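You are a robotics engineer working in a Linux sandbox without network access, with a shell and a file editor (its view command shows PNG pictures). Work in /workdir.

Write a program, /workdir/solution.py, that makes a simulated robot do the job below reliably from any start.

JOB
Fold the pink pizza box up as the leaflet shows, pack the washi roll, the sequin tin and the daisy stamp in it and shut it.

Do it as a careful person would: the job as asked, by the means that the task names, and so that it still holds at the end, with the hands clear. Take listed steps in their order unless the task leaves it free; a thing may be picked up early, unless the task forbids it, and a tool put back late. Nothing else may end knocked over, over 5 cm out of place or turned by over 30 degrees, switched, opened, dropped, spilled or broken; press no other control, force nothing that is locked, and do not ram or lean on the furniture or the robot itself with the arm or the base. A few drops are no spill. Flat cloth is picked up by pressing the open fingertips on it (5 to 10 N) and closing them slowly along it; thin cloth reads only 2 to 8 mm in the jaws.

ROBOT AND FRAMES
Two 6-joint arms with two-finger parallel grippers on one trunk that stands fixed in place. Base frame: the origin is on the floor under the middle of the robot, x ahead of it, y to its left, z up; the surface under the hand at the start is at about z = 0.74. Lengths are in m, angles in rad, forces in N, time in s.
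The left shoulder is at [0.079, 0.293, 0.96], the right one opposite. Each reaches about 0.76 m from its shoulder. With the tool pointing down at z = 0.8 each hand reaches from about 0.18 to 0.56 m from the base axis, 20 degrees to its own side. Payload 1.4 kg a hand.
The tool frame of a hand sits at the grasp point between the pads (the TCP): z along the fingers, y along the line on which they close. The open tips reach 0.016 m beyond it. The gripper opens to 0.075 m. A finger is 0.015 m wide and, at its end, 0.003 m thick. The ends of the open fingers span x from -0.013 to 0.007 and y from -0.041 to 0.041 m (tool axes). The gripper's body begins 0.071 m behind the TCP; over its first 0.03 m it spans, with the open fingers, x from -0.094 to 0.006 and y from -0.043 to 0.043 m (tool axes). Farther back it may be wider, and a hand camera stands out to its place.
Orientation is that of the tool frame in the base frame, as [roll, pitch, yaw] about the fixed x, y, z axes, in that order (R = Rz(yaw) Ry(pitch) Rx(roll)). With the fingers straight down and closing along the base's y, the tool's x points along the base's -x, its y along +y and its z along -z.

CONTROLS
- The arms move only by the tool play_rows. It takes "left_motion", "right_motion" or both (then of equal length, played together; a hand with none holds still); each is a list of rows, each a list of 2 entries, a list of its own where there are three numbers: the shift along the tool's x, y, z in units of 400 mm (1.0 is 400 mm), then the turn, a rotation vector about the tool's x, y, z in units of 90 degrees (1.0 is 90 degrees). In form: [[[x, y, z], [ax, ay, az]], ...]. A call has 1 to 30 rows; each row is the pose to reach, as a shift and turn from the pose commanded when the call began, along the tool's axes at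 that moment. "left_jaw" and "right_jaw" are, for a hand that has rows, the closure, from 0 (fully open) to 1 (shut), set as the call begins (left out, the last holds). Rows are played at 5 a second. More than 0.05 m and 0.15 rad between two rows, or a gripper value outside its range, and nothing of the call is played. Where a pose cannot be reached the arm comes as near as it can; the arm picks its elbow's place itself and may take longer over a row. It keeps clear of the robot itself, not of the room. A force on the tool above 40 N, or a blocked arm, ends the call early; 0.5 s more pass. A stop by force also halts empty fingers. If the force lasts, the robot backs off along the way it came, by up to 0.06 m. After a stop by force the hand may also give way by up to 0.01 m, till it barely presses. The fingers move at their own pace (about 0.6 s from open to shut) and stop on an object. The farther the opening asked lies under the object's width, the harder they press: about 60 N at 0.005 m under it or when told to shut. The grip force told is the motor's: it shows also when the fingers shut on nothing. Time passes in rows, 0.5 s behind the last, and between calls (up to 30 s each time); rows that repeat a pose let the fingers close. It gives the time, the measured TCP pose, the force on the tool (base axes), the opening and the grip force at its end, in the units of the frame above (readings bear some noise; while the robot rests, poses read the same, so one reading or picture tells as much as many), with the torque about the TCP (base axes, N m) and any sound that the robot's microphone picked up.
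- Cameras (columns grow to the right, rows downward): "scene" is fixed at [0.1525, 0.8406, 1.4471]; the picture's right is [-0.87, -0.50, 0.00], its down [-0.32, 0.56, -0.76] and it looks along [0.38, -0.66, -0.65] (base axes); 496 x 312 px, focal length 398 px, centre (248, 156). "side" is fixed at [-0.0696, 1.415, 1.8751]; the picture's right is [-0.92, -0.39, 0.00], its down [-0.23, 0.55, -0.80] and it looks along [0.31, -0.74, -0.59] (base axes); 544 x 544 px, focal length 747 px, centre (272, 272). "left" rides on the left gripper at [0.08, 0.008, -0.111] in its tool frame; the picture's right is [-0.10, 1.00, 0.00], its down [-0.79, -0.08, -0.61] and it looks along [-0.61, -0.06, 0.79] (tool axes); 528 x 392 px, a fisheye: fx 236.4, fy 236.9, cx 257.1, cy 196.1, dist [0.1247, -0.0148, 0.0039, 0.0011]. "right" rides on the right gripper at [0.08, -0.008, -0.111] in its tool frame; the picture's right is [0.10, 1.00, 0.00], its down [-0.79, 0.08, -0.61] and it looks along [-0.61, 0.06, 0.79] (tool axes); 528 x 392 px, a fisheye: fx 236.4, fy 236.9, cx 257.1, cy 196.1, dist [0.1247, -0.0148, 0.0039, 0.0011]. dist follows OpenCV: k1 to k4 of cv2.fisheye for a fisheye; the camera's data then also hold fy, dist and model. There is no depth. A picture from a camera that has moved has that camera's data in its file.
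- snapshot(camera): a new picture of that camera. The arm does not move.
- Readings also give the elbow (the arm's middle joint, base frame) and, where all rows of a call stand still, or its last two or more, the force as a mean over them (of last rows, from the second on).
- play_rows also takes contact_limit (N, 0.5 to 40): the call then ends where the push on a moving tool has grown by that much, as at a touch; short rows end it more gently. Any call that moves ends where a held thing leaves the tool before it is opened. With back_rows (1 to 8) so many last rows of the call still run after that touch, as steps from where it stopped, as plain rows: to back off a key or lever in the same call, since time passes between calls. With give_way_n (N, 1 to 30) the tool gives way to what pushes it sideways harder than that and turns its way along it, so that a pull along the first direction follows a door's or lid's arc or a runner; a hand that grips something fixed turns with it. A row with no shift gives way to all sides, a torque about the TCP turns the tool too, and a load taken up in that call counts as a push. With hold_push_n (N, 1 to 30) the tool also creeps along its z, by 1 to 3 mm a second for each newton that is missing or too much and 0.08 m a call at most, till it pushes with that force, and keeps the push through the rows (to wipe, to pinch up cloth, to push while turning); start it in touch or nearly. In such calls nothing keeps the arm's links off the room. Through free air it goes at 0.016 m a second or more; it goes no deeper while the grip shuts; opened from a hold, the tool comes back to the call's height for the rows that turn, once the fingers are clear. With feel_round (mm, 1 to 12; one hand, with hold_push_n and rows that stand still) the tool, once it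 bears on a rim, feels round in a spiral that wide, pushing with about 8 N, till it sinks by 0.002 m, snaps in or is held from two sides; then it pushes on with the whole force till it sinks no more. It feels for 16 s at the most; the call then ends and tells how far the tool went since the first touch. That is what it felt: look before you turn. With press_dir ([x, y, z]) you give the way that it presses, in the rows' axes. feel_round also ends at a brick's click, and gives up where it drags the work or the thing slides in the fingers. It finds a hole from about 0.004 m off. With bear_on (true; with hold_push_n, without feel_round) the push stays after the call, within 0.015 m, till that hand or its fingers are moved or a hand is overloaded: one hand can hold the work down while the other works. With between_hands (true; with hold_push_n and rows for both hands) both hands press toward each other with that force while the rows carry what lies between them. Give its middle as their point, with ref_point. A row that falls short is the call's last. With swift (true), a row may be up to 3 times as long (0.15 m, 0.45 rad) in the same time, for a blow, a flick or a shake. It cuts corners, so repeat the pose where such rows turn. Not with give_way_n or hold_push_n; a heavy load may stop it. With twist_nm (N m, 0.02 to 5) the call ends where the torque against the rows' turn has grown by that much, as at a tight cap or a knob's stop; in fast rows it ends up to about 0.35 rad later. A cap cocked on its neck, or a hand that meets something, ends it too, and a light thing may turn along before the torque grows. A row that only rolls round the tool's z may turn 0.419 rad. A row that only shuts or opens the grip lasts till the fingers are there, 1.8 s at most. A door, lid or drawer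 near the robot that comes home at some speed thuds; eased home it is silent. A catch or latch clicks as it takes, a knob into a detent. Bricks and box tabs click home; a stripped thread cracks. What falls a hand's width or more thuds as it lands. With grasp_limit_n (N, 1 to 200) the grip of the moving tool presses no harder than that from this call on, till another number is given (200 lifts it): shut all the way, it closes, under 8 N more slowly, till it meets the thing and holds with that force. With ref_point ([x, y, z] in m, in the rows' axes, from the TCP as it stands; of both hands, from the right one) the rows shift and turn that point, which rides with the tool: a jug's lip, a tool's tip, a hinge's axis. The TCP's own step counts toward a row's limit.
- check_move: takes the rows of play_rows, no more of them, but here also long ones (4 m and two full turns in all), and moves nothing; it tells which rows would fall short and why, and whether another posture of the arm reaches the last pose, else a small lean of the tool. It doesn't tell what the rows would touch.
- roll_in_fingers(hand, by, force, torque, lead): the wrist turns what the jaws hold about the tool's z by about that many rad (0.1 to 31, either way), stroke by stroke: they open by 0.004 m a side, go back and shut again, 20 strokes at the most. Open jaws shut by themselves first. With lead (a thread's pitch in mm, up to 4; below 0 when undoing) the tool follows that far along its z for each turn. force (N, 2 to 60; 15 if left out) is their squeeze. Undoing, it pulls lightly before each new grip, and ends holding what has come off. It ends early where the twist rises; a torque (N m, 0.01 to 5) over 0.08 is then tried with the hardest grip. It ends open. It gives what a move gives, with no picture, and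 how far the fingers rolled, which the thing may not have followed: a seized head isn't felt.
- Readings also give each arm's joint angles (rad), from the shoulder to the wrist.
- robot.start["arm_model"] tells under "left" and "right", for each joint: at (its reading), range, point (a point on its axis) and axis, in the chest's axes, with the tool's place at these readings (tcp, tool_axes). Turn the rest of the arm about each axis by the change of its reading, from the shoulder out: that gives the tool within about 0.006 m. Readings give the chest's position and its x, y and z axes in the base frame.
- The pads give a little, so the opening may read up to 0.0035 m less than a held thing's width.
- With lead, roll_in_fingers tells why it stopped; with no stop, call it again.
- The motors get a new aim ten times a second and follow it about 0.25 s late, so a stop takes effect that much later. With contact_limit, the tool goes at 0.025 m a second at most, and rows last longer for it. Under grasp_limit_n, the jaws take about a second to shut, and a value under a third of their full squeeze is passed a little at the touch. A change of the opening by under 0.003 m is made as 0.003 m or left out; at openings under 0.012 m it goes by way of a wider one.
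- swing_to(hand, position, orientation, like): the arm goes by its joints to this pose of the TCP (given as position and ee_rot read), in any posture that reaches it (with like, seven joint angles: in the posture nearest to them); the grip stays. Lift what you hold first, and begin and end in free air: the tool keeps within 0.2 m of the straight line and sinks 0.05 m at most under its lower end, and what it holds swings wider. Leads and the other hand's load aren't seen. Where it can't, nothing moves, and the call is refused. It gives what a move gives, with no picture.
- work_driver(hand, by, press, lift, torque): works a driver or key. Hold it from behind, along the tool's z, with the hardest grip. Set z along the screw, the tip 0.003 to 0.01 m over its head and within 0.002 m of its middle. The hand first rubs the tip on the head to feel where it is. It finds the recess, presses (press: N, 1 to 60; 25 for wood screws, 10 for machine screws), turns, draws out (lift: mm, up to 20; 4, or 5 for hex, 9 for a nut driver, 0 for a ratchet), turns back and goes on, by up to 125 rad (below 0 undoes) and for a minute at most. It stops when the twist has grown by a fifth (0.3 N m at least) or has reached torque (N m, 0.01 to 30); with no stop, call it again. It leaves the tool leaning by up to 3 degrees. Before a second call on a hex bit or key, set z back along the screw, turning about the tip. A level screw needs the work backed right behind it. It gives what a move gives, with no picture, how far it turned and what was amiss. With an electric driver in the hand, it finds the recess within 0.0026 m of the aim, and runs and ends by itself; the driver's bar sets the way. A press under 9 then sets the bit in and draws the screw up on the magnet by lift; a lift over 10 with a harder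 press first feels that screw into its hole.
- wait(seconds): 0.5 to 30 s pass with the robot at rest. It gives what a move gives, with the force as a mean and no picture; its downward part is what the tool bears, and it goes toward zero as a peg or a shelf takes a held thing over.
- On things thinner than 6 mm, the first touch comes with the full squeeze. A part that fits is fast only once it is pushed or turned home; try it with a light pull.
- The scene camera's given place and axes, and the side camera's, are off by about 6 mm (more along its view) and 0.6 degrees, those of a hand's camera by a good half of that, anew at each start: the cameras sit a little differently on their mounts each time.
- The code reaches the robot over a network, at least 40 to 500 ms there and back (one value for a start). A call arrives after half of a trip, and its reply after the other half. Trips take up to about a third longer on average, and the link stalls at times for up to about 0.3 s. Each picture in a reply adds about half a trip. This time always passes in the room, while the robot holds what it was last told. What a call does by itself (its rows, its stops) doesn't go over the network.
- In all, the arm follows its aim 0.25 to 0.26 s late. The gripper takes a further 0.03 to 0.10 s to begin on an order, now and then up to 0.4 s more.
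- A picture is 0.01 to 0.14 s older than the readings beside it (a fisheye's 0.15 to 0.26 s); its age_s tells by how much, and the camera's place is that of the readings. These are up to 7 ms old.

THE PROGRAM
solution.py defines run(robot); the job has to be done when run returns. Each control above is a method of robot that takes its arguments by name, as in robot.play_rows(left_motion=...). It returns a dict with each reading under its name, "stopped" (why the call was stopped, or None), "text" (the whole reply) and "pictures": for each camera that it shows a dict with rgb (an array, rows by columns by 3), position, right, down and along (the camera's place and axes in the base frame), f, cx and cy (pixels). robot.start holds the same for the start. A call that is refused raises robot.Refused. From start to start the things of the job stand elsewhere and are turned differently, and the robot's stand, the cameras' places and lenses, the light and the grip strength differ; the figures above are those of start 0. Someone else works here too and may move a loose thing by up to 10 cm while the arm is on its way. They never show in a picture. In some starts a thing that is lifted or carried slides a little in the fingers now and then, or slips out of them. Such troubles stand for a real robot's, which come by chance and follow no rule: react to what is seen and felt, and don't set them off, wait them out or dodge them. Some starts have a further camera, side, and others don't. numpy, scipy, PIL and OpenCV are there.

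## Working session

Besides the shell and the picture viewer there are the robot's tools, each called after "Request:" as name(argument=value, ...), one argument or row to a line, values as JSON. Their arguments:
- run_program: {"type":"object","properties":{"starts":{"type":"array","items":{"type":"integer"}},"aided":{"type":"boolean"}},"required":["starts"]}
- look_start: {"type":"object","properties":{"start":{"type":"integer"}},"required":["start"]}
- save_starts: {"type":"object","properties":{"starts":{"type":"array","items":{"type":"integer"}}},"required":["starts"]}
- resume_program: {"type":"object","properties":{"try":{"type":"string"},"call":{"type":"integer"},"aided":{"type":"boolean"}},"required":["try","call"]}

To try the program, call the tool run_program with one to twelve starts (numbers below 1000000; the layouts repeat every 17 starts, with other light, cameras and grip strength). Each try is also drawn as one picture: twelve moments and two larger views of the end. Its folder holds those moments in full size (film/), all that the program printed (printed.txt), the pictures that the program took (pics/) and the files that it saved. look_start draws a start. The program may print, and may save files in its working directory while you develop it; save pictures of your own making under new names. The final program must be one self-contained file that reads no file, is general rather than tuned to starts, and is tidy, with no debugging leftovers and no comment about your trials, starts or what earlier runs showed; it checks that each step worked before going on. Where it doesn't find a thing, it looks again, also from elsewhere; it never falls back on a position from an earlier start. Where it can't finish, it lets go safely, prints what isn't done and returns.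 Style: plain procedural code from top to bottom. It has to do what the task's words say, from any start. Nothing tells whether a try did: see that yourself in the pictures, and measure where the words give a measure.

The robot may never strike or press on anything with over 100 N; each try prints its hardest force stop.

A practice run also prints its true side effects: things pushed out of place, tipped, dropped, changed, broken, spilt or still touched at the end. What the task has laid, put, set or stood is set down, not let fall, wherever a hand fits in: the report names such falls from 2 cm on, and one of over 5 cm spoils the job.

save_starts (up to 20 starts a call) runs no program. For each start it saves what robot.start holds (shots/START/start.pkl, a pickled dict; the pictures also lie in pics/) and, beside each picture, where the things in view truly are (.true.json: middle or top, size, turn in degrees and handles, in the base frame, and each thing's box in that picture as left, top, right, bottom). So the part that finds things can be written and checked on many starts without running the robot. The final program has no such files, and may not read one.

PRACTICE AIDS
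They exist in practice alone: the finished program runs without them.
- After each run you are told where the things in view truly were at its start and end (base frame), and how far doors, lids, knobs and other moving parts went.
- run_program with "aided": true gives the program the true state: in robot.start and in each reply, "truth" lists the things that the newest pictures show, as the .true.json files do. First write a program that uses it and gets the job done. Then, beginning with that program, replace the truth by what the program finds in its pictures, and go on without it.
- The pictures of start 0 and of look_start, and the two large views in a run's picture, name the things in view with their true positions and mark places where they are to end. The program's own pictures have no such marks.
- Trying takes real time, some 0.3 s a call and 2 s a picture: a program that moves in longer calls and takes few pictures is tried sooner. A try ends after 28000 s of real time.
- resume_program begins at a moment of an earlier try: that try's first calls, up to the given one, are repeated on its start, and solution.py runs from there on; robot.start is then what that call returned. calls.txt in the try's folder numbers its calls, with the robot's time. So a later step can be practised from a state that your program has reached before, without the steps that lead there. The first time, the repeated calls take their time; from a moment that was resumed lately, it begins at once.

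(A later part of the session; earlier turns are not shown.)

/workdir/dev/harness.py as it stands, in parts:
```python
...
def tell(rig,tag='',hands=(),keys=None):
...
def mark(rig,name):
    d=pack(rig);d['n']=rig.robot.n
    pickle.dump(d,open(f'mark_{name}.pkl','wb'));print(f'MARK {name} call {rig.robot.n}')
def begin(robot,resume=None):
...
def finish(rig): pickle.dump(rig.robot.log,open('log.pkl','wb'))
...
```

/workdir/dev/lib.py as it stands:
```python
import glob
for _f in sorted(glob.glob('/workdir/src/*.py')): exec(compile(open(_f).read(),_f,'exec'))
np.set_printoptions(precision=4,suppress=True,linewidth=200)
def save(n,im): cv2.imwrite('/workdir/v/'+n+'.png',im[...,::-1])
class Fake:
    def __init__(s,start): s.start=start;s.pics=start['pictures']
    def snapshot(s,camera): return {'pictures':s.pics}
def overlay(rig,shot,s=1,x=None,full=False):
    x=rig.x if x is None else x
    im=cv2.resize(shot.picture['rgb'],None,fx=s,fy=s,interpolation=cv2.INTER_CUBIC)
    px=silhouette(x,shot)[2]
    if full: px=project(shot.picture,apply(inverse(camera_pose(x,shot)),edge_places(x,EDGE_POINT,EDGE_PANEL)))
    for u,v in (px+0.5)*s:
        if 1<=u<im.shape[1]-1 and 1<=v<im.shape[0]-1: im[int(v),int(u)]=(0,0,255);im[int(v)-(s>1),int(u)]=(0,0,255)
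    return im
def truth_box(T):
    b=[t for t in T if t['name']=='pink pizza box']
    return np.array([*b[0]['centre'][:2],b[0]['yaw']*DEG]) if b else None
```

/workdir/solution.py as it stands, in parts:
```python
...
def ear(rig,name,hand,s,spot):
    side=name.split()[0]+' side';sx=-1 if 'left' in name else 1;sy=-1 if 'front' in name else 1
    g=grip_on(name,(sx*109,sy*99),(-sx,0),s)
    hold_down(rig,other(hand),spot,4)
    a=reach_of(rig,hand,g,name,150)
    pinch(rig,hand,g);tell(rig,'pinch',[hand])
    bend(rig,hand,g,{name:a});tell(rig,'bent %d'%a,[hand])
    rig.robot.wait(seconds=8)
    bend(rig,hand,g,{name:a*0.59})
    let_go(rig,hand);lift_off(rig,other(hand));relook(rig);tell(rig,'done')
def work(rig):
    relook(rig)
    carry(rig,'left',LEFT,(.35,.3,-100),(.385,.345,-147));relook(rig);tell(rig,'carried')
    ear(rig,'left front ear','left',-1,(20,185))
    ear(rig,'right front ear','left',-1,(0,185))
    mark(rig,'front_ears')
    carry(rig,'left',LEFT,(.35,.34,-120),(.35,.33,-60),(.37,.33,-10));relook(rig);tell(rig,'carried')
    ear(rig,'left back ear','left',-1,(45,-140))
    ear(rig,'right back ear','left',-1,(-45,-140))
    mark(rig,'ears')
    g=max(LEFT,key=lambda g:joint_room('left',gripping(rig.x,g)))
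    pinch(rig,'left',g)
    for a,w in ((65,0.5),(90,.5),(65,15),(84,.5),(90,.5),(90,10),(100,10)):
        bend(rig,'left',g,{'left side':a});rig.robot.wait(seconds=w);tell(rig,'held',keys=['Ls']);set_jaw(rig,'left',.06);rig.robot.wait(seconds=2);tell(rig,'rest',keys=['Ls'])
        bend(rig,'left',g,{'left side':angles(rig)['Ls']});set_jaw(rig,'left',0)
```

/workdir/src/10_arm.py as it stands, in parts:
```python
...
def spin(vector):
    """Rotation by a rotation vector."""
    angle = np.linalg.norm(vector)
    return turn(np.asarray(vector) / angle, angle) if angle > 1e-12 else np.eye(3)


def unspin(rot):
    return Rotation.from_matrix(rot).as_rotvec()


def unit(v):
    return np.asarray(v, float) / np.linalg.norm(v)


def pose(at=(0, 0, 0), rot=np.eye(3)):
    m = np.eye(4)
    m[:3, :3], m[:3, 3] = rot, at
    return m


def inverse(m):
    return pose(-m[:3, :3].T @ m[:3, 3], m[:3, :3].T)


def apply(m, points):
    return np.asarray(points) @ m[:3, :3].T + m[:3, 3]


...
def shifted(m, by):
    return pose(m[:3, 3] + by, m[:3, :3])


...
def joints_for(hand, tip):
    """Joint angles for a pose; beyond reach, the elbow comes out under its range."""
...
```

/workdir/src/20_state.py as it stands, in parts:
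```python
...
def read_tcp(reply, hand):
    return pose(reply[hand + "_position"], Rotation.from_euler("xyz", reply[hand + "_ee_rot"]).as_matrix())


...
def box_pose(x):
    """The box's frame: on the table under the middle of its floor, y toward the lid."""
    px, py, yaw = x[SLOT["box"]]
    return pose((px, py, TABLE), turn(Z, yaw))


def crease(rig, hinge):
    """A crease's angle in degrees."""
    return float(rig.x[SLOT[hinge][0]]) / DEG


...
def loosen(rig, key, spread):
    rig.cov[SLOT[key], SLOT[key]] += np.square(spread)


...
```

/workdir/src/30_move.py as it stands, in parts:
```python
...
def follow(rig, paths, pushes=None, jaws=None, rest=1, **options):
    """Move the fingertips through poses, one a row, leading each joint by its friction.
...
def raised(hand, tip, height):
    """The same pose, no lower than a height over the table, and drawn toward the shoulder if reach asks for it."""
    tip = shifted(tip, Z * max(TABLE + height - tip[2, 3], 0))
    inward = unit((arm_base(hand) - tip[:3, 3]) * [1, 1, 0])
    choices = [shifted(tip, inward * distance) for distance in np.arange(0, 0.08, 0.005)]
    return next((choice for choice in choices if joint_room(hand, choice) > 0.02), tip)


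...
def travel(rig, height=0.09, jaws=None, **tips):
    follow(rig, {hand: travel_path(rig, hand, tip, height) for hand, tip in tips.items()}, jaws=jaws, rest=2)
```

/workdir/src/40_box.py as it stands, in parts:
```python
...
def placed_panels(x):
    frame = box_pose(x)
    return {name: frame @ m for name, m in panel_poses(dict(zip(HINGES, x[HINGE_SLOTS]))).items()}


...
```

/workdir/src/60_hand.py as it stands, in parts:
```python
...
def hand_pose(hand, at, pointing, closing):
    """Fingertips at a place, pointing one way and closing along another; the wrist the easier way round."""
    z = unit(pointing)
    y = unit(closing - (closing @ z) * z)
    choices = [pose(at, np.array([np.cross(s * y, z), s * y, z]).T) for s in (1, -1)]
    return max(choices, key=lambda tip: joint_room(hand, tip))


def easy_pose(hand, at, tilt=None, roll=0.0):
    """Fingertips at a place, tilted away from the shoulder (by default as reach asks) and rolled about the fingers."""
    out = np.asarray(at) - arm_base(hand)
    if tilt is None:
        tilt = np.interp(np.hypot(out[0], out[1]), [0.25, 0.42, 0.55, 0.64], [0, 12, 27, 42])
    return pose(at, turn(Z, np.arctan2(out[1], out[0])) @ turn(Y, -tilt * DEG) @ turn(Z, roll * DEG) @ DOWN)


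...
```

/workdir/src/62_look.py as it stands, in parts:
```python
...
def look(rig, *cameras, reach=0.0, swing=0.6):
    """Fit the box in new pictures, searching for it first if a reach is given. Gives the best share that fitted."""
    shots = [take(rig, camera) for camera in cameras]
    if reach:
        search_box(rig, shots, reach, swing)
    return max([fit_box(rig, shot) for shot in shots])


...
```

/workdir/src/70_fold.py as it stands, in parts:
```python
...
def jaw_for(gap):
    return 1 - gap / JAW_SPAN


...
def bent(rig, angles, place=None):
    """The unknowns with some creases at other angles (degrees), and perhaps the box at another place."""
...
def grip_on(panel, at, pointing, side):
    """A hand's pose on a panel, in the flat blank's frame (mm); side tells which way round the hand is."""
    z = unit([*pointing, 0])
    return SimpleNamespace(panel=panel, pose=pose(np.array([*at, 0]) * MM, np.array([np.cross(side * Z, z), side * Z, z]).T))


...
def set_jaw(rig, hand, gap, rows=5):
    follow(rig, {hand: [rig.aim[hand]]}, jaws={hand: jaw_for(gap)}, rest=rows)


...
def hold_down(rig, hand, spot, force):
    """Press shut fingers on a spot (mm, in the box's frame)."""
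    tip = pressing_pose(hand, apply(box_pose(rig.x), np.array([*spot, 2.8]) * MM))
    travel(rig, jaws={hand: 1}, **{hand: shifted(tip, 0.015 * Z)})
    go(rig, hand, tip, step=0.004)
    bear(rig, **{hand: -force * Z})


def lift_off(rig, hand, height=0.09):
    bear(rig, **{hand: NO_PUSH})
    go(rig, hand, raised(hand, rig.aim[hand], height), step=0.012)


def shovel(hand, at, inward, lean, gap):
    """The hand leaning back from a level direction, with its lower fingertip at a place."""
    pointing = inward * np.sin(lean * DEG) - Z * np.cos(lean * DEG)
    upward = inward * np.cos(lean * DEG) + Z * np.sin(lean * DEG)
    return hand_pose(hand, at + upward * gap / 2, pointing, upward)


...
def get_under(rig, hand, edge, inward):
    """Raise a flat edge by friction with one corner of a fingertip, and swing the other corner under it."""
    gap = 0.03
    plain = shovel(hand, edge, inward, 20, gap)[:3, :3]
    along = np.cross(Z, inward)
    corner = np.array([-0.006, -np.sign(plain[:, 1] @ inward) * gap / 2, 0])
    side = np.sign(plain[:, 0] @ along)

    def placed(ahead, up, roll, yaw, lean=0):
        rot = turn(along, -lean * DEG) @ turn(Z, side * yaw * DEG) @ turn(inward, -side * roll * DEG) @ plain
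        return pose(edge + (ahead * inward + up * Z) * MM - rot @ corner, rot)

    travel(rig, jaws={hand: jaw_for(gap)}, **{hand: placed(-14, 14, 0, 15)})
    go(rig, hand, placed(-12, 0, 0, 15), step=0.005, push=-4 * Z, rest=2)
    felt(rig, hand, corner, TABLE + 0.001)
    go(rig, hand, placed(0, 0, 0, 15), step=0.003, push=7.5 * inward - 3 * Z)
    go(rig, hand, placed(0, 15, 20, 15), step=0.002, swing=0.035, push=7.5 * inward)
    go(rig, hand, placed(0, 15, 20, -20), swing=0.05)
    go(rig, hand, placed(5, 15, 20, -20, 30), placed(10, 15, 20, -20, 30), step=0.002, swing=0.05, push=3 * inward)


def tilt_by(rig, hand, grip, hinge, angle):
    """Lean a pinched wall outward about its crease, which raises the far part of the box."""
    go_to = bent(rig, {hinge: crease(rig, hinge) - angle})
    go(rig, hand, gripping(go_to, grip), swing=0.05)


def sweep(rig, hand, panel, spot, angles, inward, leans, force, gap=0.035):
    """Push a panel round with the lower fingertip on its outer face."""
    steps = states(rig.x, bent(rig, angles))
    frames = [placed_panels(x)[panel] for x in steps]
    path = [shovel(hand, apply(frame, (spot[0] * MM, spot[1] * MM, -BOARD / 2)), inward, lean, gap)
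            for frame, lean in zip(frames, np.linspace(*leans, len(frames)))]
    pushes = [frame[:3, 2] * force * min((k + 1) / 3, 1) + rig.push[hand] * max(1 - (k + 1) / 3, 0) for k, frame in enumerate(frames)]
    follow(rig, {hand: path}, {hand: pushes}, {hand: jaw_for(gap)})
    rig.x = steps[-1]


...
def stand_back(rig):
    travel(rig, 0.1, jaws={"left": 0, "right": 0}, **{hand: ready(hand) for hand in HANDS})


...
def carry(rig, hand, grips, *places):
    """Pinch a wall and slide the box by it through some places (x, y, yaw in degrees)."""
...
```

```bash
cd /workdir; sed -i 's/(.385,.345,-147)/(.41,.375,-154)/; s/(20,185)/(30,180)/; s/(0,185)/(15,185)/; s/sy\*99/sy*103/; s/name,150/name,148/' solution.py
```

```text
(no output)
```

Request:
resume_program(
  try="028_start14",
  call=121,
  aided=true,
)

```text
start 14: the program ran to its end; ended at 671 s after 141 calls; force stops 0; side effects: swap box left side is still touched; picture: runs/036_start14/film.png
truly, at the start (base frame, m): pink pizza box middle [0.46, 0.279, 0.741], turned -160.0 degrees; washi roll middle [0.593, -0.082, 0.752], turned 99.0 degrees; pink pizza box inside top [0.461, 0.277, 0.743], turned -160.0 degrees; sequin tin middle [0.518, -0.07, 0.752], turned 111.0 degrees; daisy stamp middle [0.45, -0.101, 0.753], turned 91.0 degrees; pink pizza box right back ear middle [0.398, 0.157, 0.741], turned to 0.0 degrees (shut 90.0, open 0.0); pink pizza box right side middle [0.366, 0.244, 0.741], turned to -0.0 degrees (shut 90.0, open 0.0); goods tray middle [0.52, -0.082, 0.746], turned 99.0 degrees; pink pizza box right lid wing middle [0.439, 0.075, 0.741], turned to 0.0 degrees (shut 90.0, open 0.0); pink pizza box right front ear middle [0.333, 0.333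, 0.741], turned to -0.0 degrees (shut 90.0, open 0.0); pink pizza box back wall middle [0.492, 0.191, 0.741], turned to -0.0 degrees (shut 90.0, open 0.0); pink pizza box lid flap middle [0.551, 0.03, 0.741], turned to 0.0 degrees (shut 90.0, open 0.0); pink pizza box lid middle [0.522, 0.108, 0.741], turned to 0.0 degrees (shut 90.0, open 0.0); pink pizza box front wall middle [0.428, 0.366, 0.741], turned to -0.0 degrees (shut 90.0, open 0.0); pink pizza box wall top middle [0.419, 0.392, 0.741], turned to -0.0 degrees (shut 90.0, open 0.0); pink pizza box inner wall middle [0.41, 0.417, 0.741], turned to 0.0 degrees (shut 90.0, open 0.0)
truly, at the end (base frame, m): pink pizza box middle [0.376, 0.336, 0.742], turned -10.0 degrees; washi roll middle [0.593, -0.082, 0.752], turned 99.0 degrees; pink pizza box inside top [0.376, 0.338, 0.743], turned -10.0 degrees; sequin tin middle [0.518, -0.07, 0.752], turned 111.0 degrees; daisy stamp middle [0.45, -0.101, 0.753], turned 91.0 degrees; pink pizza box left side middle [0.298, 0.351, 0.766], turned to 83.1 degrees (shut 90.0, open 0.0); pink pizza box left front ear middle [0.314, 0.279, 0.77], turned to 86.0 degrees (shut 90.0, open 0.0); pink pizza box left back ear middle [0.337, 0.412, 0.769], turned to 87.2 degrees (shut 90.0, open 0.0); pink pizza box front wall middle [0.359, 0.245, 0.742], turned to 0.1 degrees (shut 90.0, open 0.0); pink pizza box back wall middle [0.393, 0.428, 0.742], turned to -0.1 degrees (shut 90.0, open 0.0); pink pizza box right front ear middle [0.413, 0.261, 0.769], turned to 87.1 degrees (shut 90.0, open 0.0); pink pizza box wall top middle [0.354, 0.218, 0.742], turned to -0.3 degrees (shut 90.0, open 0.0); pink pizza box right back ear middle [0.44, 0.393, 0.768], turned to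 85.8 degrees (shut 90.0, open 0.0); pink pizza box right side middle [0.454, 0.322, 0.766], turned to 84.0 degrees (shut 90.0, open 0.0); pink pizza box inner wall middle [0.35, 0.191, 0.742], turned to 0.3 degrees (shut 90.0, open 0.0); pink pizza box left lid wing middle [0.321, 0.534, 0.743], turned to 0.9 degrees (shut 90.0, open 0.0)
truly, parts that move: pink pizza box right back ear turns from 90 (shut) to 0 (open) degrees: 0 at the start, -1 to 145 on the way, 85.8 at the end; pink pizza box right side turns from 90 (shut) to 0 (open) degrees: -0 at the start, -0 to 87.8 on the way, 84 at the end; pink pizza box right lid wing turns from 90 (shut) to 0 (open) degrees: 0 at the start, 0 to 1 on the way, 0.8 at the end; pink pizza box right front ear turns from 90 (shut) to 0 (open) degrees: -0 at the start, -1 to 148.4 on the way, 87.1 at the end; pink pizza box back wall turns from 90 (shut) to 0 (open) degrees: -0 at the start, -1.6 to 0.6 on the way, -0.1 at the end; pink pizza box lid flap turns from 90 (shut) to 0 (open) degrees: 0 at the start, 0 to 0.1 on the way, 0.1 at the end; pink pizza box lid turns from 90 (shut) to 0 (open) degrees: 0 at the start, 0 to 1.2 on the way, 0.2 at the end; pink pizza box front wall turns from 90 (shut) to 0 (open) degrees: -0 at the start, -0.7 to 0.7 on the way, 0.1 at the end
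0.59 gap 0.0022 58.6
0.61 [134 314s] carried Ls=85 Rs=84 Rfe=-1 Rbe=-1 Rw=1 box 407,371,-154 est+2+3-0
gap 0.0022 58.5
[140 332s] pinch Ls=86 Rbe=-1 Lw=1 Rw=1 box 407,371,-154 est+2+3-0 |l at -79,-102,30.8 err 0.0,1.0,-3.0 F [-2  1  5]
[142 340s] bent 148 Ls=85 Lfe=146 Rbe=-1 bw=-1 Lw=1 Rw=1 box 406,371,-154 est+3+3-0 |l at -57,-35,32.0 err 1.4,-0.3,-3.0 F [-6  0 -2]
0.59 [152 364s] done Ls=85 Rs=84 Lfe=86 Rfe=-1 Rbe=-1 box 405,371,-154 est+2+4+1
gap 0.002 58.8
[158 383s] pinch Rs=87 Rbe=-1 Lw=1 box 405,371,-153 est+2+4-0 |l at 78,-101,31.7 err 0.1,2.1,-2.2 F [ 0 -1  4]
[160 391s] bent 148 Rs=87 Lfe=86 Rfe=148 Rbe=-1 bw=-1 lid=1 Lw=1 box 405,372,-153 est+2+3-0 |l at 58,-35,33.1 err -0.0,-0.4,-1.7 F [-3  2 -3]
0.6 [170 415s] done Ls=85 Rs=84 Lfe=86 Rfe=87 Rbe=-1 bw=-1 box 406,373,-153 est+2+3+0
MARK front_ears call 170
gap 0.002 58.6
0.55 [181 446s] carried Ls=85 Rs=84 Lfe=86 Rfe=87 box 367,328,-10 est+4+2-0
gap 0.002 59.1
[187 464s] pinch Ls=87 Rs=84 Lfe=86 Rfe=87 Lw=1 box 368,328,-10 est+3+2-0 |l at -78,100,32.5 err 0.5,-2.7,-1.3 F [-2  2  4]
[189 471s] bent 148 Ls=87 Rs=84 Lfe=86 Rfe=87 Lbe=147 Lw=1 box 369,328,-11 tilt 1 est+2+2+1 |l at -58,38,34.9 err 0.5,3.7,0.0 F [ 2  3 -2]
0.61 [199 495s] done Ls=85 Rs=84 Lfe=86 Rfe=87 Lbe=87 box 369,329,-11 est+3+1+0
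gap 0.0022 58.8
[205 514s] pinch Rs=88 Lfe=86 Rfe=87 Lbe=87 box 369,329,-11 est+3+1+0 |l at 78,102,31.6 err 0.9,-0.9,-2.3 F [1 0 3]
[207 522s] bent 148 Ls=85 Rs=88 Lfe=86 Rfe=87 Lbe=87 Rbe=145 box 368,330,-10 tilt 1 est+4+0-1 |l at 56,38,32.7 err -2.0,3.7,-1.9 F [4 2 0]
0.59 [217 546s] done Ls=85 Rs=84 Lfe=86 Rfe=87 Lbe=87 Rbe=86 box 368,330,-10 est+3+2+0
MARK ears call 217
gap 0.0022 59.1
[222 560s] held Ls=64 box 364,331,-10 tilt 1 est+7+1+0
[224 565s] rest Ls=68 box 364,331,-10 est+7+1+0
[228 572s] held Ls=90 box 369,332,-10 tilt 1 est+2-0+0
[230 577s] rest Ls=85 box 369,332,-10 est+2-0+0
[234 598s] held Ls=65 box 367,332,-10 est+4-0+0
[236 603s] rest Ls=68 box 367,332,-10 est+4-0+0
[240 610s] held Ls=84 box 368,333,-10 est+3-1+0
[242 615s] rest Ls=84 box 368,333,-10 est+3-1+0
[246 621s] held Ls=90 box 369,333,-10 est+2-1+0
[248 626s] rest Ls=85 box 369,333,-10 est+2-1+0
[252 641s] held Ls=90 box 369,333,-10 est+2-1+0
[254 646s] rest Ls=85 box 369,333,-10 est+2-1+0
[258 662s] held Ls=92 box 394,331,-11 tilt 2 est-23+1+1
[260 667s] rest Ls=85 box 394,331,-11 est-23+1+1
```

```bash
cd /workdir; cat > solution.py <<'E'
import sys; sys.path.insert(0,'/workdir/dev')
from harness import *
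def run(robot):
    rig=begin(robot,('036_start14','ears'))
    try: work(rig)
    finally: finish(rig)
LEFT=[grip_on('left side',(-108,0),(1,0),s) for s in (1,-1)]
K=['Ls','Rs','Lfe','Rfe','fw','top','in','bw','lid']
def relook(rig):
    stand_back(rig);loosen(rig,'box',[.003,.003,.02]);print(round(look(rig,'left','right'),2),end=' ')
def work(rig):
    B=box_pose(rig.x);inward=B[:3,1]
    hold_down(rig,'left',(0,20),20)
    get_under(rig,'right',apply(B,(0,-.1693,0)),inward);tell(rig,'under',['right'],K)
    rig.x=bent(rig,{'front wall':8})
    go(rig,'right',shovel('right',apply(B,(0,-.155,.012)),inward,50,.03),step=.004,swing=.06,push=NO_PUSH);tell(rig,'flat',['right'],K)
    for a,l,f in ((40,(50,50),2.2),(70,(50,45),2.2),(92,(45,45),3)):
        sweep(rig,'right','inner wall',(0,-152),{'front wall':a},inward,l,f);tell(rig,'swept %d'%a,['right'],K)
    rig.robot.wait(seconds=8)
    sweep(rig,'right','inner wall',(0,-152),{'front wall':48},inward,(45,50),0);tell(rig,'back',['right'],K)
    go(rig,'right',shifted(rig.aim['right'],-inward*.04));lift_off(rig,'left',.12)
    rig.x=bent(rig,{'front wall':55});loosen(rig,'front wall',5*DEG)
    go(rig,'right',raised('right',rig.aim['right'],.14))
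    travel(rig,.14,jaws={'left':0,'right':0},left=easy_pose('left',(.33,.42,.89)),right=easy_pose('right',(.33,.03,.89)))
    print(look(rig,'left','right'),crease(rig,'front wall'));tell(rig,'rest',[],K)
    mark(rig,'front')
E
```

```text
(no output)
```

Request:
resume_program(
  try="036_start14",
  call=217,
  aided=true,
)

```text
start 14: the program crashed; ended at 565 s after 7 calls; force stops 0; side effects: swap box is still touched; picture: runs/037_start14/film.png
truly, at the start (base frame, m): pink pizza box middle [0.46, 0.279, 0.741], turned -160.0 degrees; washi roll middle [0.593, -0.082, 0.752], turned 99.0 degrees; pink pizza box inside top [0.461, 0.277, 0.743], turned -160.0 degrees; sequin tin middle [0.518, -0.07, 0.752], turned 111.0 degrees; daisy stamp middle [0.45, -0.101, 0.753], turned 91.0 degrees; pink pizza box right back ear middle [0.398, 0.157, 0.741], turned to 0.0 degrees (shut 90.0, open 0.0); pink pizza box right side middle [0.366, 0.244, 0.741], turned to -0.0 degrees (shut 90.0, open 0.0); goods tray middle [0.52, -0.082, 0.746], turned 99.0 degrees; pink pizza box right lid wing middle [0.439, 0.075, 0.741], turned to 0.0 degrees (shut 90.0, open 0.0); pink pizza box right front ear middle [0.333, 0.333, 0.741], turned to -0.0 degrees (shut 90.0, open 0.0); pink pizza box back wall middle [0.492, 0.191, 0.741], turned to -0.0 degrees (shut 90.0, open 0.0); pink pizza box lid flap middle [0.551, 0.03, 0.741], turned to 0.0 degrees (shut 90.0, open 0.0); pink pizza box lid middle [0.522, 0.108, 0.741], turned to 0.0 degrees (shut 90.0, open 0.0); pink pizza box front wall middle [0.428, 0.366, 0.741], turned to -0.0 degrees (shut 90.0, open 0.0); pink pizza box wall top middle [0.419, 0.392, 0.741], turned to -0.0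 degrees (shut 90.0, open 0.0); pink pizza box inner wall middle [0.41, 0.417, 0.741], turned to 0.0 degrees (shut 90.0, open 0.0)
truly, at the end (base frame, m): pink pizza box middle [0.368, 0.33, 0.741], turned -10.0 degrees; washi roll middle [0.593, -0.082, 0.752], turned 99.0 degrees; pink pizza box inside top [0.368, 0.332, 0.743], turned -10.0 degrees; sequin tin middle [0.518, -0.07, 0.752], turned 111.0 degrees; daisy stamp middle [0.45, -0.101, 0.753], turned 91.0 degrees; pink pizza box inner wall middle [0.343, 0.185, 0.75], turned to 3.5 degrees (shut 90.0, open 0.0); pink pizza box wall top middle [0.347, 0.212, 0.745], turned to 3.8 degrees (shut 90.0, open 0.0); pink pizza box right back ear middle [0.43, 0.388, 0.768], turned to 86.0 degrees (shut 90.0, open 0.0); pink pizza box left back ear middle [0.328, 0.405, 0.768], turned to 87.3 degrees (shut 90.0, open 0.0); pink pizza box front wall middle [0.352, 0.238, 0.743], turned to 3.7 degrees (shut 90.0, open 0.0); pink pizza box right side middle [0.445, 0.317, 0.766], turned to 84.5 degrees (shut 90.0, open 0.0); pink pizza box back wall middle [0.383, 0.422, 0.741], turned to 0.0 degrees (shut 90.0, open 0.0); pink pizza box left side middle [0.29, 0.344, 0.766], turned to 85.0 degrees (shut 90.0, open 0.0); pink pizza box right front ear middle [0.405, 0.256, 0.768], turned to 87.2 degrees (shut 90.0, open 0.0); pink pizza box left front ear middle [0.307, 0.272, 0.768], turned to 86.0 degrees (shut 90.0, open 0.0); pink pizza box lid middle [0.398, 0.509, 0.742], turned to 0.0 degrees (shut 90.0, open 0.0)
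truly, parts that move: pink pizza box right back ear turns from 90 (shut) to 0 (open) degrees: 0 at the start, -1 to 145 on the way, 86 at the end; pink pizza box right side turns from 90 (shut) to 0 (open) degrees: -0 at the start, -0 to 87.8 on the way, 84.5 at the end; pink pizza box right lid wing turns from 90 (shut) to 0 (open) degrees: 0 at the start, 0 to 1 on the way, 0.8 at the end; pink pizza box right front ear turns from 90 (shut) to 0 (open) degrees: -0 at the start, -1 to 148.4 on the way, 87.2 at the end; pink pizza box back wall turns from 90 (shut) to 0 (open) degrees: -0 at the start, -1.6 to 0.6 on the way, 0 at the end; pink pizza box lid flap turns from 90 (shut) to 0 (open) degrees: 0 at the start, 0 to 0.1 on the way, 0.1 at the end; pink pizza box lid turns from 90 (shut) to 0 (open) degrees: 0 at the start, 0 to 1.2 on the way, 0 at the end; pink pizza box front wall turns from 90 (shut) to 0 (open) degrees: -0 at the start, -0.7 to 3.7 on the way, 3.7 at the end
Traceback (most recent call last):
  File "solution.py", line 5, in run
    try: work(rig)
         ~~~~^^^^^
  File "solution.py", line 14, in work
    get_under(rig,'right',apply(B,(0,-.1693,0)),inward);tell(rig,'under',['right'],K)
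    ~~~~~~~~~^^^^^^^^^^^^^^^^^^^^^^^^^^^^^^^^^^^^^^^^^^
  File "/workdir/src/70_fold.py", line 108, in get_under
    go(rig, hand, placed(0, 15, 20, 15), step=0.002, swing=0.035, push=7.5 * inward)
    ~~^^^^^^^^^^^^^^^^^^^^^^^^^^^^^^^^^^^^^^^^^^^^^^^^^^^^^^^^^^^^^^^^^^^^^^^^^^^^^^
  File "/workdir/src/30_move.py", line 75, in go
    follow(rig, {hand: through([rig.aim[hand], *poses], step, swing)},
    ~~~~~~^^^^^^^^^^^^^^^^^^^^^^^^^^^^^^^^^^^^^^^^^^^^^^^^^^^^^^^^^^^^
  File "/workdir/src/30_move.py", line 70, in follow
    play(rig, orders, jaws, **options)
    ~~~~^^^^^^^^^^^^^^^^^^^^^^^^^^^^^^
  File "/workdir/src/30_move.py", line 42, in play
    raise Trouble(f"a move ended early: {cause}")
lib.Trouble: a move ended early: stopped in row 11 (right hand): the arm was blocked (hand on something outside); the commanded pose is now the measured one
```

```bash
cd /workdir; cat > /tmp/b1.py <<'E'
import sys,glob,pickle; sys.path.insert(0,'/workdir/dev')
from lib import *
rows=[]
for f in sorted(glob.glob('/workdir/runs/0[1-9]*/log.pkl')):
    try: L=pickle.load(open(f,'rb'))
    except Exception as ex: continue
    prev=None
    for e in L:
        if e['name']!='play_rows' or not e.get('rig'): 
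            if 'left_position' in e['r']: prev=e['r']
            continue
        r=e['r'];o=e['rig']['ordered']
        for h in HANDS:
            if h+'_motion' not in e['kw'] or prev is None: continue
            st=r['stopped'] or ''
            blk='blocked' in st and f'({h} hand)' in st
            if st and not blk: continue
            M=[o[h]@pose(np.array(w[0])*.4,spin(np.array(w[1])*np.pi/2)) for w in e['kw'][h+'_motion']]
            m=read_tcp(r,h);m0=read_tcp(prev,h);c=M[-1]
            d=c[:3,3]-m[:3,3];ro=np.linalg.norm(unspin(c[:3,:3]@m[:3,:3].T))
            dq=joints_for(h,c@inverse(TIP_TO_TCP))-joints_for(h,m@inverse(TIP_TO_TCP))
            if np.linalg.norm(d)>.03 or blk:
                rows.append((blk,f.split('/')[-2][:3],e['n'],h[0],len(M),st[15:18],np.linalg.norm(d)*1e3,ro/DEG,np.linalg.norm(r[h+'_wrist_force']),np.linalg.norm(c[:3,3]-o[h][:3,3])*1e3,np.linalg.norm(m[:3,3]-m0[:3,3])*1e3,np.linalg.norm(unspin(c[:3,:3]@o[h][:3,:3].T))/DEG,np.linalg.norm(unspin(m[:3,:3]@m0[:3,:3].T))/DEG,np.abs(dq).max(),np.abs(dq).argmax(),np.array(r[h+'_wrist_force'])@unit(d)))
        prev=r
pickle.dump(rows,open('/tmp/blk.pkl','wb'))
fmt=lambda w:'%d %s %3d %s n%2d %s off %3.0f rot %2.0f F %4.1f cmdmove %3.0f moved %3.0f cmdrot %2.0f rotd %2.0f dq %.2f j%d Fd %.1f'%w
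print(len(rows))
for w in rows:
    if w[0]: print(fmt(w))
ok=[w for w in rows if not w[0]]
print('largest offsets');[print(fmt(w)) for w in sorted(ok,key=lambda w:-w[6])[:8]]
print('largest rot');[print(fmt(w)) for w in sorted(ok,key=lambda w:-w[7])[:6]]
print('off/F');[print(fmt(w)) for w in sorted(ok,key=lambda w:-w[6]/w[8])[:8]]
E
python3 /tmp/b1.py
```

```text
290
1 025  98 r n 7 7 ( off  85 rot 17 F  0.7 cmdmove  61 moved  13 cmdrot 25 rotd 19 dq 0.22 j3 Fd -0.5
1 027  96 r n 7 7 ( off  85 rot 17 F  1.2 cmdmove  61 moved  13 cmdrot 25 rotd 19 dq 0.22 j3 Fd -1.2
1 027 106 r n 6 6 ( off  67 rot 13 F  1.1 cmdmove  62 moved  24 cmdrot 24 rotd 20 dq 0.17 j3 Fd -0.2
1 029 127 r n 5 5 ( off 128 rot 18 F  3.7 cmdmove 107 moved   1 cmdrot 16 rotd  0 dq 0.13 j3 Fd -2.8
1 030 125 r n 5 5 ( off 128 rot 17 F  3.9 cmdmove 108 moved   1 cmdrot 16 rotd  0 dq 0.13 j3 Fd -3.1
1 030 130 r n17 17  off 128 rot 18 F  4.2 cmdmove 108 moved   1 cmdrot 16 rotd  0 dq 0.13 j3 Fd -4.2
1 030 138 r n 3 3 ( off 128 rot 17 F  3.8 cmdmove  26 moved   4 cmdrot  4 rotd  1 dq 0.13 j3 Fd -3.6
1 030 143 r n 7 7 ( off 188 rot 28 F  5.6 cmdmove 168 moved   2 cmdrot 26 rotd  1 dq 0.25 j3 Fd 0.7
1 030 158 r n10 10  off 127 rot 17 F  4.1 cmdmove 108 moved   1 cmdrot 16 rotd  0 dq 0.12 j1 Fd -3.7
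1 030 163 r n 8 8 ( off 128 rot 17 F  3.8 cmdmove 108 moved   1 cmdrot 16 rotd  0 dq 0.13 j3 Fd -3.0
1 030 168 r n 9 9 ( off 224 rot 34 F  5.3 cmdmove 206 moved   2 cmdrot 32 rotd  0 dq 0.32 j3 Fd 2.8
1 030 216 r n 5 5 ( off 161 rot 23 F  5.1 cmdmove 150 moved   1 cmdrot 24 rotd  0 dq 0.18 j1 Fd -3.0
1 037 224 r n11 11  off  80 rot 15 F  0.6 cmdmove  68 moved  12 cmdrot 24 rotd 20 dq 0.20 j3 Fd -0.4
largest offsets
0 023  74 r n10  off 138 rot 21 F 28.1 cmdmove 138 moved  15 cmdrot 22 rotd  2 dq 0.17 j1 Fd -16.7
0 024  74 r n 9  off 131 rot 20 F 27.0 cmdmove 127 moved  11 cmdrot 20 rotd  2 dq 0.16 j1 Fd -16.8
0 014  52 r n 8  off 131 rot 20 F 22.2 cmdmove 127 moved  11 cmdrot 21 rotd  2 dq 0.15 j3 Fd -13.1
0 030 191 r n 7  off 126 rot 18 F 21.8 cmdmove 122 moved   9 cmdrot 19 rotd  1 dq 0.14 j1 Fd -14.6
0 012  30 r n 8  off 119 rot 20 F 21.3 cmdmove 113 moved   9 cmdrot 20 rotd  1 dq 0.17 j3 Fd -11.3
0 013  31 r n 8  off 118 rot 20 F 23.8 cmdmove 113 moved  10 cmdrot 20 rotd  1 dq 0.16 j3 Fd -13.4
0 021  74 r n 7  off 105 rot 15 F 21.4 cmdmove  95 moved   5 cmdrot 15 rotd  1 dq 0.13 j1 Fd -15.1
0 022  74 r n 7  off 104 rot 15 F 21.4 cmdmove  95 moved   5 cmdrot 15 rotd  1 dq 0.13 j1 Fd -13.3
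largest rot
0 031 147 l n18  off  35 rot 66 F  2.7 cmdmove  50 moved  11 cmdrot 84 rotd 18 dq 0.97 j5 Fd -1.8
0 023  74 r n10  off 138 rot 21 F 28.1 cmdmove 138 moved  15 cmdrot 22 rotd  2 dq 0.17 j1 Fd -16.7
0 014  52 r n 8  off 131 rot 20 F 22.2 cmdmove 127 moved  11 cmdrot 21 rotd  2 dq 0.15 j3 Fd -13.1
0 012  30 r n 8  off 119 rot 20 F 21.3 cmdmove 113 moved   9 cmdrot 20 rotd  1 dq 0.17 j3 Fd -11.3
0 013  31 r n 8  off 118 rot 20 F 23.8 cmdmove 113 moved  10 cmdrot 20 rotd  1 dq 0.16 j3 Fd -13.4
0 024  74 r n 9  off 131 rot 20 F 27.0 cmdmove 127 moved  11 cmdrot 20 rotd  2 dq 0.16 j1 Fd -16.8
off/F
0 027 131 r n 9  off  55 rot 11 F  3.1 cmdmove  63 moved  27 cmdrot 24 rotd 20 dq 0.15 j3 Fd -0.9
0 027 116 r n19  off  60 rot 12 F  3.6 cmdmove  65 moved  27 cmdrot 24 rotd 21 dq 0.15 j3 Fd -0.7
0 027 121 r n 7  off  61 rot 12 F  3.7 cmdmove  57 moved  20 cmdrot 24 rotd 21 dq 0.16 j3 Fd -0.7
0 030 176 r n 5  off  33 rot  4 F  2.2 cmdmove   1 moved   1 cmdrot  0 rotd  0 dq 0.05 j1 Fd -2.1
0 030 198 r n 3  off  32 rot  4 F  2.2 cmdmove  53 moved   5 cmdrot  3 rotd  0 dq 0.05 j1 Fd -2.1
0 030 165 r n 3  off  34 rot  3 F  2.4 cmdmove  57 moved   5 cmdrot  3 rotd  1 dq 0.05 j1 Fd -2.3
0 027 101 r n 7  off  53 rot 11 F  3.8 cmdmove  57 moved  22 cmdrot 24 rotd 20 dq 0.14 j3 Fd -1.1
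0 030 199 r n 5  off  32 rot  4 F  2.4 cmdmove   1 moved   1 cmdrot  0 rotd  0 dq 0.05 j1 Fd -2.0
```

```bash
cd /workdir; python3 - <<'E'
p='src/70_fold.py';s=open(p).read()
a=s.index("    go(rig, hand, placed(0, 0, 0, 15), step=0.003");b=s.index("def tilt_by");c=s.index("def sweep")
s=s[:a]+'''    go(rig, hand, placed(0, 0, 0, 15), step=0.003, push=4 * inward - 3 * Z)
    marks = np.array([[0, 0, 0, 0, 15, 0, 4, -3], [3, 0, 0, 0, 15, 0, 7.5, -2], [12, 0, 15, 20, 15, 0, 7.5, 0],
                      [20, 0, 15, 20, -20, 0, 7.5, 0], [27, 5, 15, 20, -20, 30, 3, 0], [29, 10, 15, 20, -20, 30, 2, 0]])
    rows = np.array([np.interp(np.arange(1, 30), marks[:, 0], column) for column in marks.T[1:]]).T
    follow(rig, {hand: [placed(*row[:5]) for row in rows]}, {hand: rows[:, 5:] @ [inward, Z]})


'''+s[c:]
open(p,'w').write(s)
E
```

```text
(no output)
```

Request:
resume_program(
  try="036_start14",
  call=217,
  aided=true,
)

```text
start 14: the program ran to its end; ended at 602 s after 20 calls; force stops 0; side effects: none; picture: runs/038_start14/film.png
truly, at the start (base frame, m): pink pizza box middle [0.46, 0.279, 0.741], turned -160.0 degrees; washi roll middle [0.593, -0.082, 0.752], turned 99.0 degrees; pink pizza box inside top [0.461, 0.277, 0.743], turned -160.0 degrees; sequin tin middle [0.518, -0.07, 0.752], turned 111.0 degrees; daisy stamp middle [0.45, -0.101, 0.753], turned 91.0 degrees; pink pizza box right back ear middle [0.398, 0.157, 0.741], turned to 0.0 degrees (shut 90.0, open 0.0); pink pizza box right side middle [0.366, 0.244, 0.741], turned to -0.0 degrees (shut 90.0, open 0.0); goods tray middle [0.52, -0.082, 0.746], turned 99.0 degrees; pink pizza box right lid wing middle [0.439, 0.075, 0.741], turned to 0.0 degrees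 (shut 90.0, open 0.0); pink pizza box right front ear middle [0.333, 0.333, 0.741], turned to -0.0 degrees (shut 90.0, open 0.0); pink pizza box back wall middle [0.492, 0.191, 0.741], turned to -0.0 degrees (shut 90.0, open 0.0); pink pizza box lid flap middle [0.551, 0.03, 0.741], turned to 0.0 degrees (shut 90.0, open 0.0); pink pizza box lid middle [0.522, 0.108, 0.741], turned to 0.0 degrees (shut 90.0, open 0.0); pink pizza box front wall middle [0.428, 0.366, 0.741], turned to -0.0 degrees (shut 90.0, open 0.0); pink pizza box wall top middle [0.419, 0.392, 0.741], turned to -0.0 degrees (shut 90.0, open 0.0); pink pizza box inner wall middle [0.41, 0.417, 0.741], turned to 0.0 degrees (shut 90.0, open 0.0)
truly, at the end (base frame, m): pink pizza box middle [0.368, 0.33, 0.741], turned -10.0 degrees; washi roll middle [0.593, -0.082, 0.752], turned 99.0 degrees; pink pizza box inside top [0.368, 0.332, 0.743], turned -10.0 degrees; sequin tin middle [0.518, -0.07, 0.752], turned 111.0 degrees; daisy stamp middle [0.45, -0.101, 0.753], turned 91.0 degrees; pink pizza box left back ear middle [0.328, 0.405, 0.768], turned to 87.2 degrees (shut 90.0, open 0.0); pink pizza box left side middle [0.29, 0.344, 0.766], turned to 84.7 degrees (shut 90.0, open 0.0); pink pizza box back wall middle [0.383, 0.422, 0.742], turned to 0.0 degrees (shut 90.0, open 0.0); pink pizza box right back ear middle [0.43, 0.388, 0.768], turned to 86.0 degrees (shut 90.0, open 0.0); pink pizza box left front ear middle [0.307, 0.272, 0.768], turned to 86.7 degrees (shut 90.0, open 0.0); pink pizza box left lid wing middle [0.31, 0.527, 0.742], turned to 0.9 degrees (shut 90.0, open 0.0); pink pizza box lid middle [0.398, 0.509, 0.742], turned to -0.0 degrees (shut 90.0, open 0.0); pink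 pizza box right side middle [0.445, 0.317, 0.766], turned to 84.4 degrees (shut 90.0, open 0.0); pink pizza box inner wall middle [0.347, 0.213, 0.802], turned to 1.1 degrees (shut 90.0, open 0.0); pink pizza box right front ear middle [0.405, 0.256, 0.768], turned to 88.2 degrees (shut 90.0, open 0.0); pink pizza box front wall middle [0.353, 0.247, 0.76], turned to 49.8 degrees (shut 90.0, open 0.0)
truly, parts that move: pink pizza box right back ear turns from 90 (shut) to 0 (open) degrees: 0 at the start, 0 to 86 on the way, 86 at the end; pink pizza box right side turns from 90 (shut) to 0 (open) degrees: -0 at the start, -0 to 84.5 on the way, 84.4 at the end; pink pizza box right lid wing turns from 90 (shut) to 0 (open) degrees: 0 at the start, 0 to 0 on the way, 0 at the end; pink pizza box right front ear turns from 90 (shut) to 0 (open) degrees: -0 at the start, -0 to 90.5 on the way, 88.2 at the end; pink pizza box back wall turns from 90 (shut) to 0 (open) degrees: -0 at the start, -0.3 to 0.1 on the way, 0 at the end; pink pizza box lid flap turns from 90 (shut) to 0 (open) degrees: 0 at the start, 0 to 0 on the way, 0 at the end; pink pizza box lid turns from 90 (shut) to 0 (open) degrees: 0 at the start, 0 to 0.2 on the way, -0 at the end; pink pizza box front wall turns from 90 (shut) to 0 (open) degrees: -0 at the start, -0 to 90.6 on the way, 49.8 at the end
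[224 568s] under Ls=85 Rs=84 Lfe=86 Rfe=87 fw=5 top=3 in=2 bw=0 lid=0 box 368,330,-10 est+3+2+0 |r at -3,-156,15.2 err -1.0,-8.6,-10.1 F [ 0 -5  2]
[225 570s] flat Ls=85 Rs=84 Lfe=86 Rfe=87 fw=6 top=3 in=2 bw=0 lid=0 box 368,330,-10 est+3+2+0 |r at 0,-150,16.8 err 0.2,-4.7,-6.7 F [-4 -4  2]
[226 573s] swept 40 Ls=85 Rs=84 Lfe=86 Rfe=87 fw=35 top=8 in=7 bw=0 lid=0 box 368,330,-10 est+3+2+0 |r at 1,-123,67.5 err 0.8,-0.4,0.5 F [ 0 -2 -3]
[227 576s] swept 70 Ls=85 Rs=84 Lfe=87 Rfe=87 fw=70 top=6 in=6 bw=0 lid=0 box 368,330,-10 est+3+2+0 |r at 0,-83,94.3 err 0.0,3.1,3.2 F [-3 -8  1]
[228 577s] swept 92 Ls=85 Rs=84 Lfe=90 Rfe=90 fw=90 top=8 in=7 bw=0 lid=0 box 368,330,-10 est+3+2+0 |r at 0,-50,102.1 err 0.0,5.2,5.5 F [-4 -9  1]
[230 589s] back Ls=85 Rs=84 Lfe=87 Rfe=88 fw=51 top=1 in=1 bw=0 lid=0 box 368,330,-10 est+3+2+0 |r at 0,-118,70.3 err 0.4,-3.4,-5.1 F [ 2  6 -1]
0.6762589928057554 48.83959375906948
[237 601s] rest Ls=85 Rs=84 Lfe=87 Rfe=88 fw=50 in=1 bw=0 lid=-0 box 368,330,-10 est+2+2+0
MARK front call 237
```

```bash
cd /workdir; cat > solution.py <<'E'
import sys; sys.path.insert(0,'/workdir/dev')
from harness import *
def run(robot):
    rig=begin(robot,('038_start14','front'))
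    try: work(rig)
    finally: finish(rig)
LEFT=[grip_on('left side',(-108,0),(1,0),s) for s in (1,-1)]
K=['Ls','Rs','Lfe','Rfe','fw','top','in','bw','lid']
def relook(rig):
    travel(rig,.14,jaws={'left':0,'right':0},left=easy_pose('left',(.36,.32,.89)),right=easy_pose('right',(.33,-.03,.89)))
    loosen(rig,'box',[.003,.003,.02]);print(round(look(rig,'left','right'),2),end=' ')
def work(rig):
    travel(rig,.14,right=easy_pose('right',(.33,-.1,.89)))
    carry(rig,'left',LEFT,(.34,.175,3));relook(rig);tell(rig,'carried',[],K)
    B=box_pose(rig.x);inward=B[:3,1];h='right'
    hold_down(rig,'left',(0,105),15)
    mark(rig,'held')
    gap=.042
    def at(fw,th,lean,d=150):
        fr=placed_panels(bent(rig,{'front wall':fw,'wall top':th/2,'inner wall':th/2}))['inner wall']
        return shovel(h,apply(fr,(0,-d*MM,-BOARD/2)),inward,lean,-gap-.002),fr[:3,2]
    t=at(50,0,35)[0]
    travel(rig,.1,jaws={h:jaw_for(gap)},right=shifted(t,-inward*.03))
    def seg(a,b,n):
        rows=np.linspace(a,b,n+1)[1:];P=[at(*r[:3]) for r in rows]
        follow(rig,{h:[p[0] for p in P]},{h:[p[1]*r[3]-Z*r[4] for p,r in zip(P,rows)]});tell(rig,str(b),[h],K)
    go(rig,h,t,step=.008)
    keys=[(50,0,35,0,0),(90,0,30,1.5,0),(90,30,25,5,2),(90,60,20,6,1),(90,90,10,6,0),(90,115,5,6,0),(90,135,0,6,1)]
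    for a,b in zip(keys,keys[1:]): seg(a,b,8)
    rig.robot.snapshot(camera='scene');rig.robot.snapshot(camera='right')
    for g,z in ((.03,30),(.02,26),(.012,22),(0,20)):
        go(rig,h,hand_pose(h,apply(B,(0,-.0706+max(g,.009)/2,z*MM)),-Z,inward),jaw=jaw_for(g),step=.004,push=NO_PUSH,rest=4);tell(rig,'squeeze %.3f'%rig.reply['right_finger_gap'],[h],K)
    set_jaw(rig,h,.04);tell(rig,'open',[h],K)
    lift_off(rig,h,.1);lift_off(rig,'left');relook(rig);tell(rig,'done')
    mark(rig,'rolled')
E
```

```text
(no output)
```

Request:
resume_program(
  try="038_start14",
  call=237,
  aided=true,
)

```text
start 14: the program crashed; ended at 661 s after 24 calls; force stops 0; side effects: swap box inner is still touched; swap box back is still touched; picture: runs/039_start14/film.png
truly, at the start (base frame, m): pink pizza box middle [0.46, 0.279, 0.741], turned -160.0 degrees; washi roll middle [0.593, -0.082, 0.752], turned 99.0 degrees; pink pizza box inside top [0.461, 0.277, 0.743], turned -160.0 degrees; sequin tin middle [0.518, -0.07, 0.752], turned 111.0 degrees; daisy stamp middle [0.45, -0.101, 0.753], turned 91.0 degrees; pink pizza box right back ear middle [0.398, 0.157, 0.741], turned to 0.0 degrees (shut 90.0, open 0.0); pink pizza box right side middle [0.366, 0.244, 0.741], turned to -0.0 degrees (shut 90.0, open 0.0); goods tray middle [0.52, -0.082, 0.746], turned 99.0 degrees; pink pizza box right lid wing middle [0.439, 0.075, 0.741], turned to 0.0 degrees (shut 90.0, open 0.0); pink pizza box right front ear middle [0.333, 0.333, 0.741], turned to -0.0 degrees (shut 90.0, open 0.0); pink pizza box back wall middle [0.492, 0.191, 0.741], turned to -0.0 degrees (shut 90.0, open 0.0); pink pizza box lid flap middle [0.551, 0.03, 0.741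], turned to 0.0 degrees (shut 90.0, open 0.0); pink pizza box lid middle [0.522, 0.108, 0.741], turned to 0.0 degrees (shut 90.0, open 0.0); pink pizza box front wall middle [0.428, 0.366, 0.741], turned to -0.0 degrees (shut 90.0, open 0.0); pink pizza box wall top middle [0.419, 0.392, 0.741], turned to -0.0 degrees (shut 90.0, open 0.0); pink pizza box inner wall middle [0.41, 0.417, 0.741], turned to 0.0 degrees (shut 90.0, open 0.0)
truly, at the end (base frame, m): pink pizza box middle [0.336, 0.178, 0.741], turned 3.0 degrees; washi roll middle [0.593, -0.082, 0.752], turned 99.0 degrees; pink pizza box inside top [0.336, 0.18, 0.743], turned 3.0 degrees; sequin tin middle [0.518, -0.07, 0.752], turned 111.0 degrees; daisy stamp middle [0.45, -0.101, 0.753], turned 91.0 degrees; pink pizza box wall top middle [0.339, 0.112, 0.789], turned to 98.5 degrees (shut 90.0, open 0.0); pink pizza box back wall middle [0.331, 0.271, 0.741], turned to -0.0 degrees (shut 90.0, open 0.0); pink pizza box front wall middle [0.339, 0.109, 0.766], turned to 89.8 degrees (shut 90.0, open 0.0); pink pizza box inner wall middle [0.338, 0.133, 0.772], turned to 35.7 degrees (shut 90.0, open 0.0); pink pizza box right front ear middle [0.386, 0.116, 0.765], turned to 92.0 degrees (shut 90.0, open 0.0); pink pizza box left front ear middle [0.292, 0.111, 0.765], turned to 91.9 degrees (shut 90.0, open 0.0); pink pizza box right back ear middle [0.381, 0.248, 0.765], turned to 85.9 degrees (shut 90.0, open 0.0); pink pizza box left back ear middle [0.283, 0.242, 0.765], turned to 87.2 degrees (shut 90.0, open 0.0); pink pizza box lid middle [0.326, 0.359, 0.742], turned to 0.2 degrees (shut 90.0, open 0.0); pink pizza box right side middle [0.411, 0.182, 0.766], turned to 91.6 degrees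 (shut 90.0, open 0.0); pink pizza box left side middle [0.26, 0.174, 0.766], turned to 91.5 degrees (shut 90.0, open 0.0)
truly, parts that move: pink pizza box right back ear turns from 90 (shut) to 0 (open) degrees: 0 at the start, 0 to 86 on the way, 85.9 at the end; pink pizza box right side turns from 90 (shut) to 0 (open) degrees: -0 at the start, -0 to 91.6 on the way, 91.6 at the end; pink pizza box right lid wing turns from 90 (shut) to 0 (open) degrees: 0 at the start, 0 to 0.8 on the way, 0.8 at the end; pink pizza box right front ear turns from 90 (shut) to 0 (open) degrees: -0 at the start, -0 to 102.7 on the way, 92 at the end; pink pizza box back wall turns from 90 (shut) to 0 (open) degrees: -0 at the start, -0.8 to 1.9 on the way, -0 at the end; pink pizza box lid flap turns from 90 (shut) to 0 (open) degrees: 0 at the start, 0 to 0.1 on the way, 0.1 at the end; pink pizza box lid turns from 90 (shut) to 0 (open) degrees: 0 at the start, 0 to 0.3 on the way, 0.2 at the end; pink pizza box front wall turns from 90 (shut) to 0 (open) degrees: -0 at the start, -0 to 91.5 on the way, 89.8 at the end
gap 0.0022 59.3
0.7 [248 628s] carried Rs=84 Lfe=87 fw=50 top=1 in=1 bw=-0 lid=0 box 336,178,3 est+2+2+0
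MARK held call 251
[254 647s] (90, 0, 30, 1.5, 0) Lfe=90 Rfe=90 fw=90 top=4 in=3 bw=2 lid=0 box 336,178,3 tilt 2 est+2+2+0 |r at 0,-87,72.2 err 0.0,2.5,1.0 F [-4 -5  1]
[255 650s] (90, 30, 25, 5, 2) Rs=84 Lfe=103 Rfe=102 fw=91 top=27 in=12 bw=-0 lid=0 box 336,178,3 est+2+2+0 |r at 0,-75,64.8 err 0.0,0.1,-5.1 F [-4 -8  5]
[256 652s] (90, 60, 20, 6, 1) Ls=84 Rs=84 Lfe=103 Rfe=102 fw=92 top=64 in=11 bw=-0 lid=0 box 336,178,3 est+2+2+0 |r at 1,-65,52.5 err 0.6,-0.4,-9.3 F [-4 -7  4]
[257 655s] (90, 90, 10, 6, 0) Ls=84 Rs=84 Lfe=103 Rfe=102 fw=91 top=66 in=14 bw=-0 lid=0 box 336,178,3 est+2+2+0 |r at 0,-65,53.8 err 0.5,-5.4,2.1 F [-4 -8  8]
[258 658s] (90, 115, 5, 6, 0) Ls=85 Rs=85 Lfe=103 Rfe=103 fw=91 top=68 in=17 bw=-0 lid=0 box 336,178,3 est+2+2+0 |r at 0,-66,52.6 err 0.4,-4.5,11.4 F [-4 -6 10]
[259 660s] (90, 135, 0, 6, 1) Ls=92 Rs=92 Lfe=92 Rfe=92 fw=90 top=98 in=34 bw=-0 lid=0 box 336,178,3 est+2+2+0 |r at 1,-73,36.8 err 1.3,-7.5,2.5 F [-2 -2  7]
Traceback (most recent call last):
  File "solution.py", line 5, in run
    try: work(rig)
         ~~~~^^^^^
  File "solution.py", line 32, in work
    go(rig,h,hand_pose(h,apply(B,(0,-.0706+max(g,.009)/2,z*MM)),-Z,inward),jaw=jaw_for(g),step=.004,push=NO_PUSH,rest=4);tell(rig,'squeeze %.3f'%rig.reply['right_finger_gap'],[h],K)
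    ~~^^^^^^^^^^^^^^^^^^^^^^^^^^^^^^^^^^^^^^^^^^^^^^^^^^^^^^^^^^^^^^^^^^^^^^^^^^^^^^^^^^^^^^^^^^^^^^^^^^^^^^^^^^^^^^^^^^
  File "/workdir/src/30_move.py", line 75, in go
    follow(rig, {hand: through([rig.aim[hand], *poses], step, swing)},
    ~~~~~~^^^^^^^^^^^^^^^^^^^^^^^^^^^^^^^^^^^^^^^^^^^^^^^^^^^^^^^^^^^^
  File "/workdir/src/30_move.py", line 60, in follow
    raise Trouble(f"the {hand} arm can't reach {np.round(tip[:3, 3], 3)}")
lib.Trouble: the right arm can't reach [0.341 0.121 0.771]
```

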